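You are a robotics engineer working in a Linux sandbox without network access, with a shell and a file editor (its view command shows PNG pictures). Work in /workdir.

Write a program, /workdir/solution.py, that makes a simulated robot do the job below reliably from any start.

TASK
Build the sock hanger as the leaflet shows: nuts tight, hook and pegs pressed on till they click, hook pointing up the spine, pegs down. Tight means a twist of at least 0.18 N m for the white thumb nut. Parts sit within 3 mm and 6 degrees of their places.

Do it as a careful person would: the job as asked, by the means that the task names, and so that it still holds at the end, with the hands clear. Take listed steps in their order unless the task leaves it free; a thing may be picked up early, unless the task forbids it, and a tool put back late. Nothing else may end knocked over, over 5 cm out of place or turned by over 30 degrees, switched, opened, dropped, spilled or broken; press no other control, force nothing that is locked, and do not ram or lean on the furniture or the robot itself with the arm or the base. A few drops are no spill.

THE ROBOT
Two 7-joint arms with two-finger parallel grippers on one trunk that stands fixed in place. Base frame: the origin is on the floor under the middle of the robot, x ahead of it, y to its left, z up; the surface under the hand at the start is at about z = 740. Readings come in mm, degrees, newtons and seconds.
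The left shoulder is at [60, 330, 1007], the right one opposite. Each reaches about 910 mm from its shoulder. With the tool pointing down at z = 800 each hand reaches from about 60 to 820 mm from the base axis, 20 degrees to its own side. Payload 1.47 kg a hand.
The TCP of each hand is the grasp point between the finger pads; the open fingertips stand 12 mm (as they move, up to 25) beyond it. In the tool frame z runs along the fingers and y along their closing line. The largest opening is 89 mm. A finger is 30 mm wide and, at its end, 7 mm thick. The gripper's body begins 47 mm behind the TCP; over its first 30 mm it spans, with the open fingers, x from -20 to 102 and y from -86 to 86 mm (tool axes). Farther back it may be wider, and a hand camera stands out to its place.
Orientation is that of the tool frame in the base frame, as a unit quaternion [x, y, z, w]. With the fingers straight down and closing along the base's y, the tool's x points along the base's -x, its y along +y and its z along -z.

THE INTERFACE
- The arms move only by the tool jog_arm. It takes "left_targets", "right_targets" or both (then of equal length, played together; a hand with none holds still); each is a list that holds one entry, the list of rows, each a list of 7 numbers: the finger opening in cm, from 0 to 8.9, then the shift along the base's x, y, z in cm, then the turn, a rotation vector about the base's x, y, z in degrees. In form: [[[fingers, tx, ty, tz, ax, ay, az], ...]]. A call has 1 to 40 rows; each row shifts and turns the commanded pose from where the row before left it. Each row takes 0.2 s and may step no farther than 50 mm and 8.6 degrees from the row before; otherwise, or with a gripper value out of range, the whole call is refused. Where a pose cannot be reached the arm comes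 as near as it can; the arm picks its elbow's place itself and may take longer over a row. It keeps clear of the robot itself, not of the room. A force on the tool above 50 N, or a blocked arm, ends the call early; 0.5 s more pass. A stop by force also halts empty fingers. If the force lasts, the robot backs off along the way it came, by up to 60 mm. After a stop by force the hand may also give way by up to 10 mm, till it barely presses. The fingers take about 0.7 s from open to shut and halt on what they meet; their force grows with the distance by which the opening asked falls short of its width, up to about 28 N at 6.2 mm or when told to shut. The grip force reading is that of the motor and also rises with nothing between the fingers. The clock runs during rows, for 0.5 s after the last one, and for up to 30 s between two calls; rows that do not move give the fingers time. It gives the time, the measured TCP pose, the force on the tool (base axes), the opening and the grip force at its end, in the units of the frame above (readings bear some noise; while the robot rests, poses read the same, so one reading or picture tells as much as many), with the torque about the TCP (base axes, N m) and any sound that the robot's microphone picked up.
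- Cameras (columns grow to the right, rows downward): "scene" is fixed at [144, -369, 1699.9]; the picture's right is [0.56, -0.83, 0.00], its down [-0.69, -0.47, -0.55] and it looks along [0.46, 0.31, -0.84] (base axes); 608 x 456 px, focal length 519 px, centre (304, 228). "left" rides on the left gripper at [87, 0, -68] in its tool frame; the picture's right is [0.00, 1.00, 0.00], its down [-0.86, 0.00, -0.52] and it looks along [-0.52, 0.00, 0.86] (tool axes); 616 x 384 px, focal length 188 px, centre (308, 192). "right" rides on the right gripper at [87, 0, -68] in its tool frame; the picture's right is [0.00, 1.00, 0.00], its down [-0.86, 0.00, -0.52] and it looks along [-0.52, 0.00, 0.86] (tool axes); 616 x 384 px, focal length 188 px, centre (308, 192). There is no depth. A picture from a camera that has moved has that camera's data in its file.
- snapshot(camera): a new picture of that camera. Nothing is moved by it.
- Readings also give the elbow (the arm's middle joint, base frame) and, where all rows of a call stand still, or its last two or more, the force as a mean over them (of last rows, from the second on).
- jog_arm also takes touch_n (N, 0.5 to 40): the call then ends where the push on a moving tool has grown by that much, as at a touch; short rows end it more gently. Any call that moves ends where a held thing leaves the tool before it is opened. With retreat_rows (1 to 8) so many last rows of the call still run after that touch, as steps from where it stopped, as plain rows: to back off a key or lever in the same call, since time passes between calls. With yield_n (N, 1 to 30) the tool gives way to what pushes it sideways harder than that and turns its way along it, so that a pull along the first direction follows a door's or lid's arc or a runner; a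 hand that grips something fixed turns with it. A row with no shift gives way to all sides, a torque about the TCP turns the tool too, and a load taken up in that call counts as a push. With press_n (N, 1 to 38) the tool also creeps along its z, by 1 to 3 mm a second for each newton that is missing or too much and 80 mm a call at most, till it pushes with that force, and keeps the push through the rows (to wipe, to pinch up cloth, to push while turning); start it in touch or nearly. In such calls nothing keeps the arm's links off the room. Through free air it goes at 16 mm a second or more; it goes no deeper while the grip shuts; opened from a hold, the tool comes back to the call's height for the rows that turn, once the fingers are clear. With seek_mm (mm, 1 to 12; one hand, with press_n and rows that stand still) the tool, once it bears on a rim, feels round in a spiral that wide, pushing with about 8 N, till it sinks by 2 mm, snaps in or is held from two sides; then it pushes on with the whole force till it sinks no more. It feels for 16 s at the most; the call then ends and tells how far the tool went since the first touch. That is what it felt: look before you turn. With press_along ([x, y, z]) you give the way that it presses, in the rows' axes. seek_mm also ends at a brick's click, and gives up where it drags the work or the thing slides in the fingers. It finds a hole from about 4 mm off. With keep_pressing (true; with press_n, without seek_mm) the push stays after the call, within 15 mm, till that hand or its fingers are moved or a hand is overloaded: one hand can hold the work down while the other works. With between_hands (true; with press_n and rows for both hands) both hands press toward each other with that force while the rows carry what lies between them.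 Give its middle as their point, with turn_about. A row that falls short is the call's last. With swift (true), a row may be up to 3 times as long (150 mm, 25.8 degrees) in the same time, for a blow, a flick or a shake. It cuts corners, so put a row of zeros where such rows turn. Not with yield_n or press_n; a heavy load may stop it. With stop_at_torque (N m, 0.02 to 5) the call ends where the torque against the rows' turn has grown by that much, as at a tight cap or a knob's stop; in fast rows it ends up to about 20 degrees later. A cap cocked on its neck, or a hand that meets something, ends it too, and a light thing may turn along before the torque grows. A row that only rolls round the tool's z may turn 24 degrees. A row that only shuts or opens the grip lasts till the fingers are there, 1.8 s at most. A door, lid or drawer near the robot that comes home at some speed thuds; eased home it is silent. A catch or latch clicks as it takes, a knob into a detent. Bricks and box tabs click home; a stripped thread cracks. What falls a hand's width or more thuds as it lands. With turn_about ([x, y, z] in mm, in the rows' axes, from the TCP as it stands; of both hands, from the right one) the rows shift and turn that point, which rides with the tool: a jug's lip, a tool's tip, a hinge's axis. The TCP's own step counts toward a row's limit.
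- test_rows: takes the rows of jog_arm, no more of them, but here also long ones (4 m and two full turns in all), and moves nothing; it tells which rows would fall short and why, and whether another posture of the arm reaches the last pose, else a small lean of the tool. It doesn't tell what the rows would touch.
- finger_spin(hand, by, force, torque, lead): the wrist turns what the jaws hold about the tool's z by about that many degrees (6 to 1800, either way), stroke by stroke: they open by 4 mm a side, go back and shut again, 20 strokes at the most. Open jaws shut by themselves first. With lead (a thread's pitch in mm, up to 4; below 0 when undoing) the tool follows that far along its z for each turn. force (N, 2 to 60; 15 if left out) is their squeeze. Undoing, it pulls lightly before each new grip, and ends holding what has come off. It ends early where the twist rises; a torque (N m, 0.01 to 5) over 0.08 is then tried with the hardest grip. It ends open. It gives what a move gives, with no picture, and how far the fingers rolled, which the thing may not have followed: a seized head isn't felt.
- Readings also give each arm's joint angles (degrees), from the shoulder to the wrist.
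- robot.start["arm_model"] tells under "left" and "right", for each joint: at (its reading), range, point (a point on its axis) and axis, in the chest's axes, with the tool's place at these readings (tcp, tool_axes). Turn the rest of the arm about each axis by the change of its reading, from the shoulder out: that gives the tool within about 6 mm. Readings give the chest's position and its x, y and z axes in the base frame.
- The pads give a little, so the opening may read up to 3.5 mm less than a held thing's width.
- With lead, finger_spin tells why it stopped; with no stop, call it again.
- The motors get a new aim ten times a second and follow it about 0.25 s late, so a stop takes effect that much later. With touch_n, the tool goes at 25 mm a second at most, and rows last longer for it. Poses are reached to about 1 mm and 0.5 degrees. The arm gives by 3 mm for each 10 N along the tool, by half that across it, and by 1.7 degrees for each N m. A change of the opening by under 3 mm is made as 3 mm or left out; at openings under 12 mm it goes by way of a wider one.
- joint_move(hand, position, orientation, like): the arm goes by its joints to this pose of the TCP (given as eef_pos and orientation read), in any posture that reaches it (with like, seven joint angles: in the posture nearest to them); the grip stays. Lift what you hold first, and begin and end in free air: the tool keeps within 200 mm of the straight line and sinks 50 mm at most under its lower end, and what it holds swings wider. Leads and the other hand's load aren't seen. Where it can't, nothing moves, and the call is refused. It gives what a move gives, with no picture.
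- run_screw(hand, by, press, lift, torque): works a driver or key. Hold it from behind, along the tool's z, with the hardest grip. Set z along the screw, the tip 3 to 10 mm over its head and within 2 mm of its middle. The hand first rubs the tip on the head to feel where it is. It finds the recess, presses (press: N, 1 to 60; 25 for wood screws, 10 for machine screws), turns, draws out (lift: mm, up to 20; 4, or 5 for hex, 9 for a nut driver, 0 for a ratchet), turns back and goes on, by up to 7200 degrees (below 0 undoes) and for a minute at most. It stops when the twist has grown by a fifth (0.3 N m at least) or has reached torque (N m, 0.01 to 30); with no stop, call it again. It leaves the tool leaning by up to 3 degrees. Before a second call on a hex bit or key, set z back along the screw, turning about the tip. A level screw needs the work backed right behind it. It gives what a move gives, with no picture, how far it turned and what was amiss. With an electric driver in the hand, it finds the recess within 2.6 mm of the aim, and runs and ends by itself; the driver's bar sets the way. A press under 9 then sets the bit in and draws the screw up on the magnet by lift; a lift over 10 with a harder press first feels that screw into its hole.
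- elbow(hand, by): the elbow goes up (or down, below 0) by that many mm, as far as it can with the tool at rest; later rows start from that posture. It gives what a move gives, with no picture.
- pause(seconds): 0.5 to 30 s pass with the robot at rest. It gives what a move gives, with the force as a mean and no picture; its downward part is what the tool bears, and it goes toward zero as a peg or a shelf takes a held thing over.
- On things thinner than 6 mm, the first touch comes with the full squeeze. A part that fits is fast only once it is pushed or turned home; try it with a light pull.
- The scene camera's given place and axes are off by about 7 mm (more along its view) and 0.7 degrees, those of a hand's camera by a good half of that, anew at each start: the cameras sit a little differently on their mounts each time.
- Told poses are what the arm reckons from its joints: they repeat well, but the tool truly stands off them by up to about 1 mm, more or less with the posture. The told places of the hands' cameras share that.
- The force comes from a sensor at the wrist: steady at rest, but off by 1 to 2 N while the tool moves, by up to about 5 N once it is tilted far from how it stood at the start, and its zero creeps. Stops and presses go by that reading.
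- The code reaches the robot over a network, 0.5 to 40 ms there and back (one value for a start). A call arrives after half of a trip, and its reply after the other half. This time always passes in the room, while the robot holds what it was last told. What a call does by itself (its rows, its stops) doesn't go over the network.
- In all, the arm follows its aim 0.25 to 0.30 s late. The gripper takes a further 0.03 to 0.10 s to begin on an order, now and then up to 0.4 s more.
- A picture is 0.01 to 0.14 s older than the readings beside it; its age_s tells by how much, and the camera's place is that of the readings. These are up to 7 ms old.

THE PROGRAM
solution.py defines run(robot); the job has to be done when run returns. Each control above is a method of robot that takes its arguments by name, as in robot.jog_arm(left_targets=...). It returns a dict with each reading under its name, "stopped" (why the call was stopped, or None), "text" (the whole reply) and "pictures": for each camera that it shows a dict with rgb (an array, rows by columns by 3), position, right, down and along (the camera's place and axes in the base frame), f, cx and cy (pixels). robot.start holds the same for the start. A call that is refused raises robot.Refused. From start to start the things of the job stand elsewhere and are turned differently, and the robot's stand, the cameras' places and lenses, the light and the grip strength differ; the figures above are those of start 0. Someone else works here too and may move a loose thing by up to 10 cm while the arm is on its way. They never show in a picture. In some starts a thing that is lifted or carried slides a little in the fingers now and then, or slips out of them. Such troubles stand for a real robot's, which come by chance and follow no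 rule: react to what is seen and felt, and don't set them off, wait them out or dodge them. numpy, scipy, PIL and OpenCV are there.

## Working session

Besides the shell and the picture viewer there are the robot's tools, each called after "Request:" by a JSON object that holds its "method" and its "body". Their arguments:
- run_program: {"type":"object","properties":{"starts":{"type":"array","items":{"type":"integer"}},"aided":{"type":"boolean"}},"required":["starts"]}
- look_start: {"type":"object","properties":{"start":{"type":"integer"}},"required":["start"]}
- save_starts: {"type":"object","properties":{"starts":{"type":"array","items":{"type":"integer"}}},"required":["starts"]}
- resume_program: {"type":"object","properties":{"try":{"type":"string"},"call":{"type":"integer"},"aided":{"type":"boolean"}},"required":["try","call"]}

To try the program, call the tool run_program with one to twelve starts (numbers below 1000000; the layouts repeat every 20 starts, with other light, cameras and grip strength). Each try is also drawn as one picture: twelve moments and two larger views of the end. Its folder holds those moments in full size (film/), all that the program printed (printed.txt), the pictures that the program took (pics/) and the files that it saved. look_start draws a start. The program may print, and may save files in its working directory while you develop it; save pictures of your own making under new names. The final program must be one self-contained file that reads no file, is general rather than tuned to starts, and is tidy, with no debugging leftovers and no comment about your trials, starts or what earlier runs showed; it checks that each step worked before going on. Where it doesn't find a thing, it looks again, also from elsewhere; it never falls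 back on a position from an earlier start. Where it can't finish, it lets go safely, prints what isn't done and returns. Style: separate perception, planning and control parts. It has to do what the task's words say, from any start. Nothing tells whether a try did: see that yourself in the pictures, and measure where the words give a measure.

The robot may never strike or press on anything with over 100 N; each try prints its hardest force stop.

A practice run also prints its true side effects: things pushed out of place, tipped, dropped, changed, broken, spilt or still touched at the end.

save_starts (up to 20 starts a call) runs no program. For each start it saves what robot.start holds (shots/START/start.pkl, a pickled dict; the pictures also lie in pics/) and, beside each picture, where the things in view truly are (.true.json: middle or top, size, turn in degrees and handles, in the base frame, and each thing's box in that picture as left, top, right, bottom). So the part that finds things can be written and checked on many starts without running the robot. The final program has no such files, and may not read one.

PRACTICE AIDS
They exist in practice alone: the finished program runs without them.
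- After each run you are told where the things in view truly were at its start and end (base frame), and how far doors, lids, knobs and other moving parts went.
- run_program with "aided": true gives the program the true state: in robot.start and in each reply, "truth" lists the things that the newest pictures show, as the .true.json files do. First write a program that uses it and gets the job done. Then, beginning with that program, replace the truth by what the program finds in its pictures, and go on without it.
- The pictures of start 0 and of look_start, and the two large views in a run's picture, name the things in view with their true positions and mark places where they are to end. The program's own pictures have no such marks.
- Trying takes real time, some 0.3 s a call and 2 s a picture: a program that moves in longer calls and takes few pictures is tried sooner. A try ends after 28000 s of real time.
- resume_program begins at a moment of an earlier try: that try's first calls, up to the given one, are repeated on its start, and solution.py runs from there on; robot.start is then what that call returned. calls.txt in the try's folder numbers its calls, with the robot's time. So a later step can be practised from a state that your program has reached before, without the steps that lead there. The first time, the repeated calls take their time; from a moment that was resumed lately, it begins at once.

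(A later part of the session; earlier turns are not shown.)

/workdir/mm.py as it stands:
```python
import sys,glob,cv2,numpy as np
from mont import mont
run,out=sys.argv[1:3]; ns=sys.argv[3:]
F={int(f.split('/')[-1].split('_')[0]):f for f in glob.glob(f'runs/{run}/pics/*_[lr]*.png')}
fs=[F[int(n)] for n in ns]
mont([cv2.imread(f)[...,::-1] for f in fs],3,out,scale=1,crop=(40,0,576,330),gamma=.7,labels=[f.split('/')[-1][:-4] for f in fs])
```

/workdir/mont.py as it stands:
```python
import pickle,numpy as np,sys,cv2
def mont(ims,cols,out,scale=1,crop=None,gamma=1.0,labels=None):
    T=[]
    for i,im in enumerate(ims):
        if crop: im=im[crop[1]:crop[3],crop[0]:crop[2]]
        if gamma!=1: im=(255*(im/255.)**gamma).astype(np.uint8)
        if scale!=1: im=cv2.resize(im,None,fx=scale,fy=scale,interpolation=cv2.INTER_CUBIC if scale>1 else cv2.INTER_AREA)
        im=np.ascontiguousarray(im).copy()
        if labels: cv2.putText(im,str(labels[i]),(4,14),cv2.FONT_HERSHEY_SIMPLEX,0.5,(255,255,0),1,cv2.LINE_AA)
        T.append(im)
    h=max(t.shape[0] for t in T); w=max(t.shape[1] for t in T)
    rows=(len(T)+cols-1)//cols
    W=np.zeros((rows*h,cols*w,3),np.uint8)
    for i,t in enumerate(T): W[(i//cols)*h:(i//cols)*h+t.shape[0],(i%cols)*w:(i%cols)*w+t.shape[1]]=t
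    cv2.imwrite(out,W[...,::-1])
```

View /workdir/v/a.png

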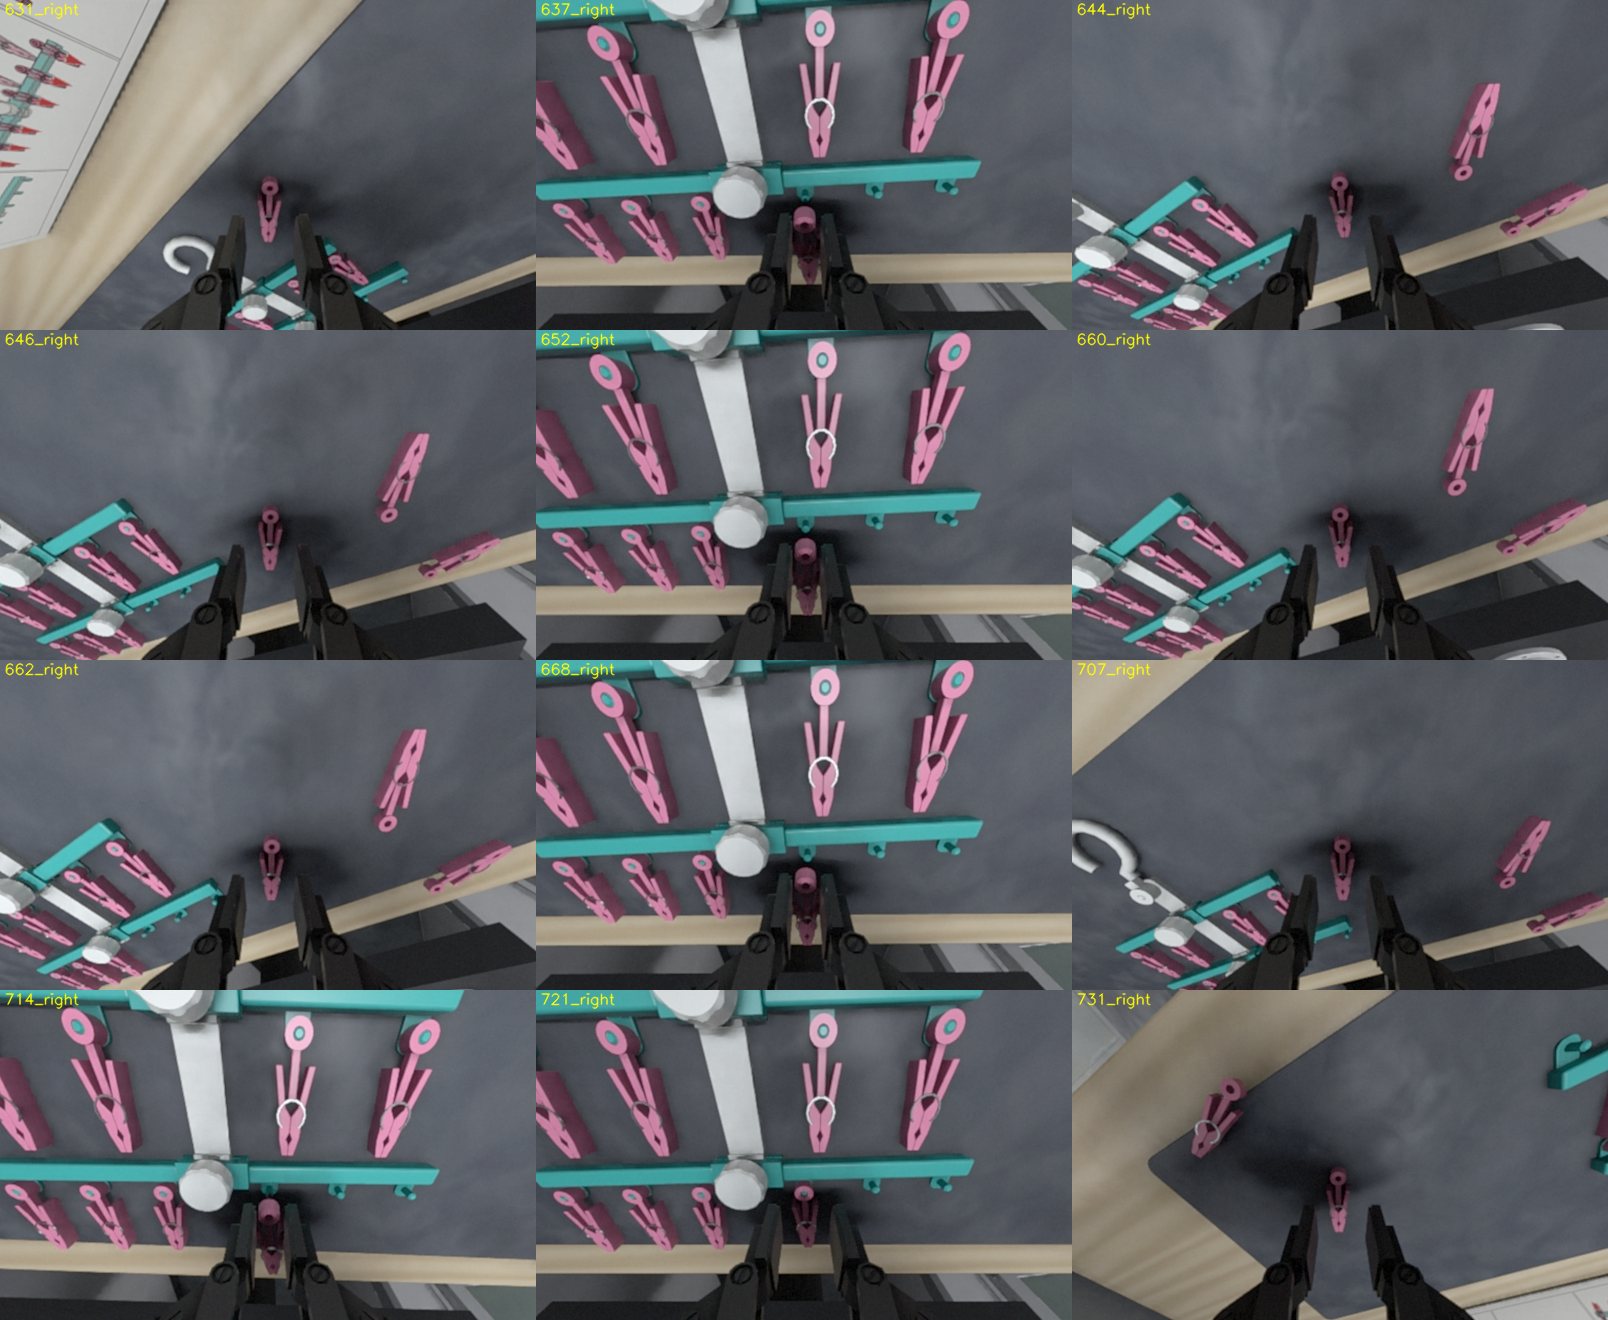

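View /workdir/v/b.png

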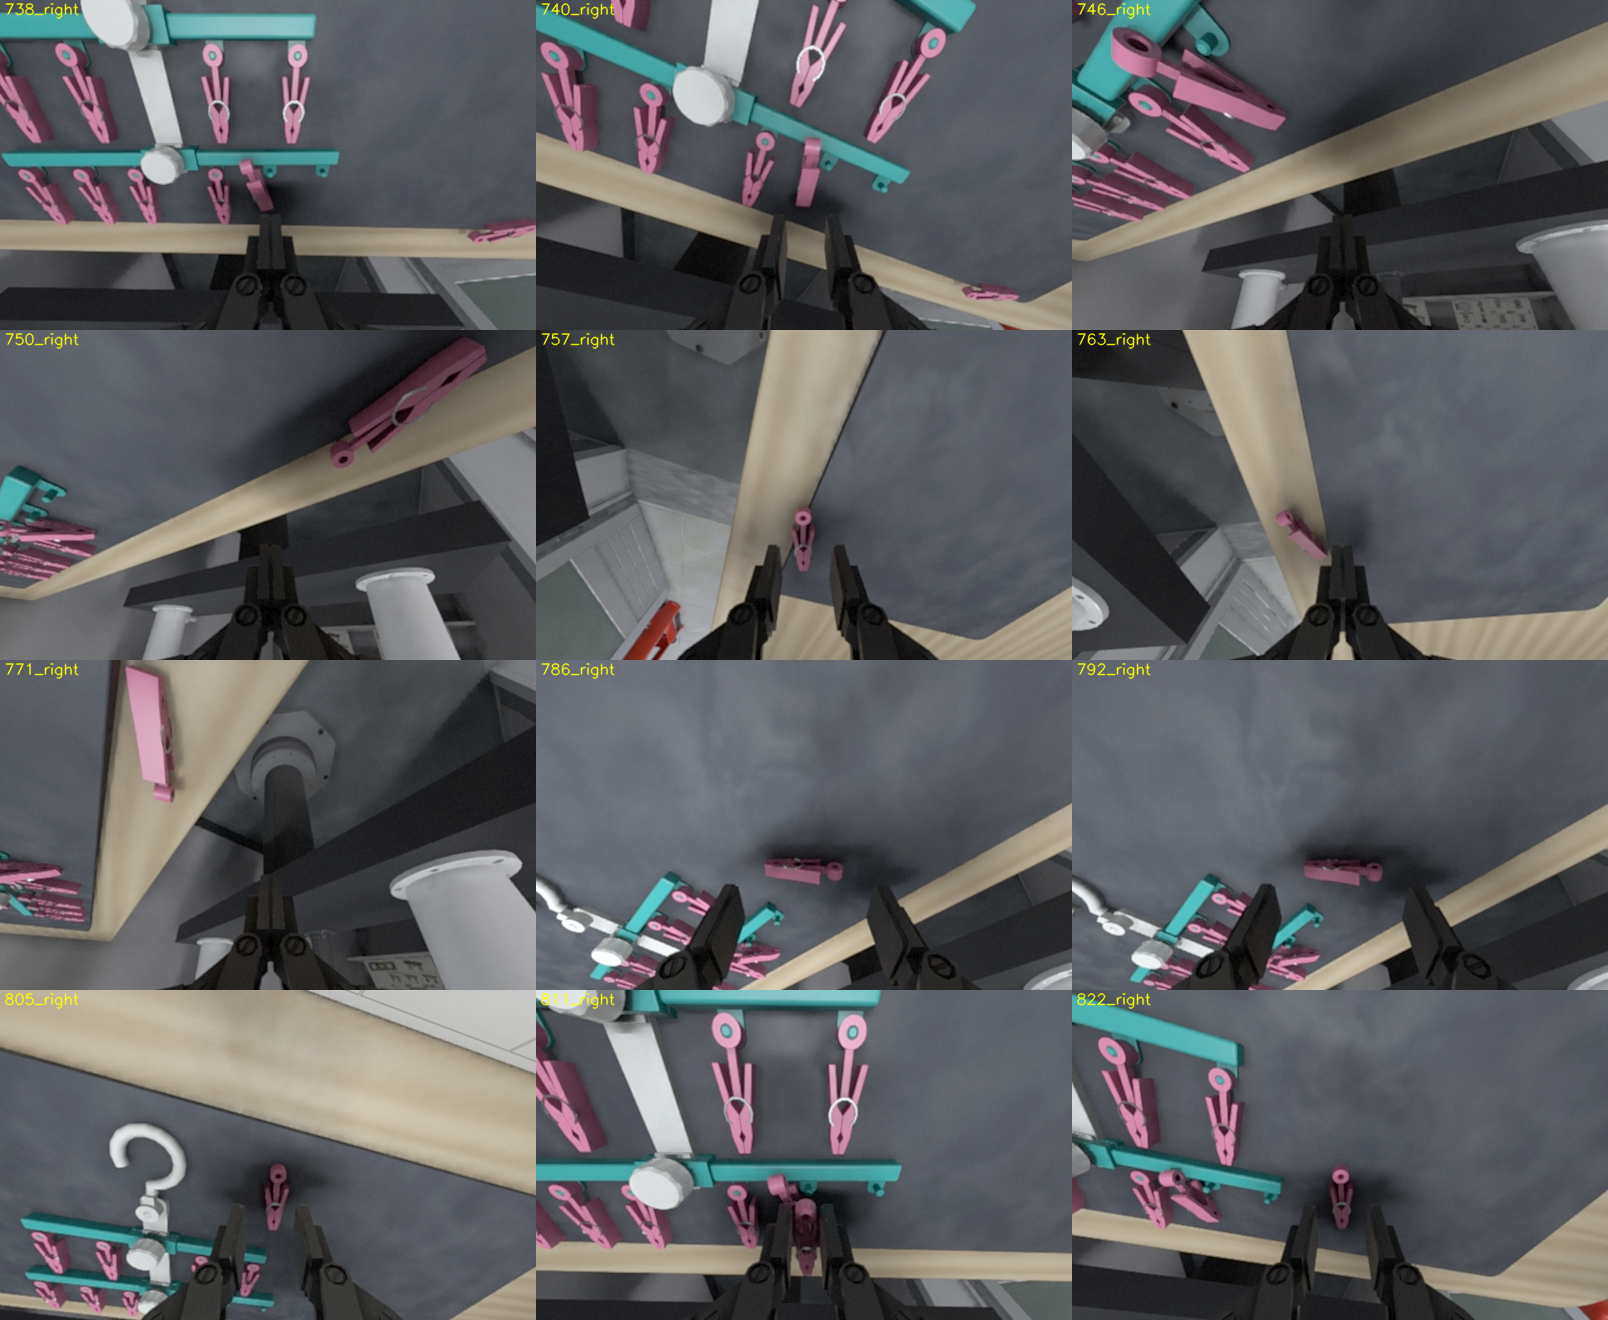

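View /workdir/v/c.png

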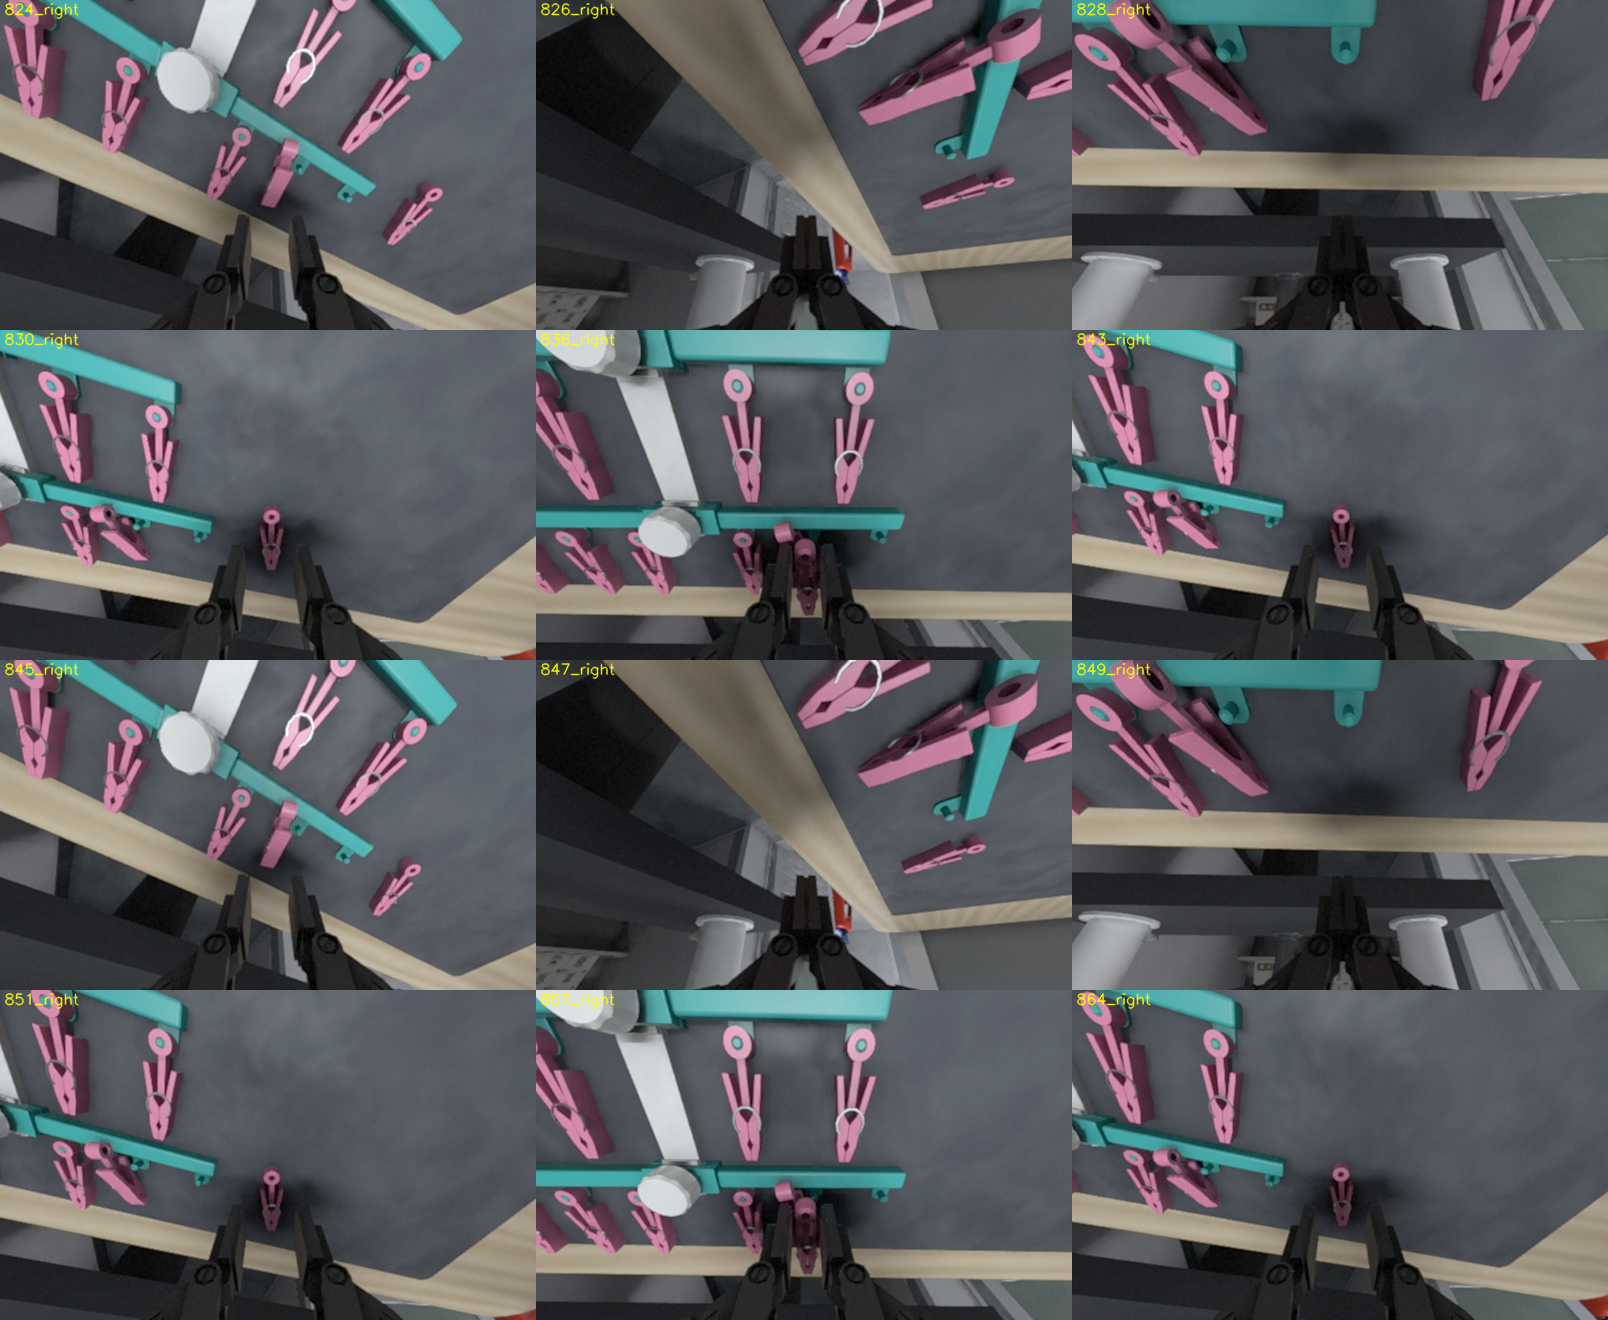

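```bash
cd /workdir && python3 mm.py 038_start119 v/a.png 61 64 69 72 83 87 103 106 110 113 125 132; python3 mm.py 038_start119 v/b.png 141 153 155 162 169 181 183 190 192 199 202 215; python3 mm.py 038_start119 v/c.png 222 229 235 237 242 245 247 251 253 262 268 271;  python3 mm.py 038_start119 v/d.png 284 286 292 299 301 313 321 330 337 342 357 372
```

```text
(no output)
```

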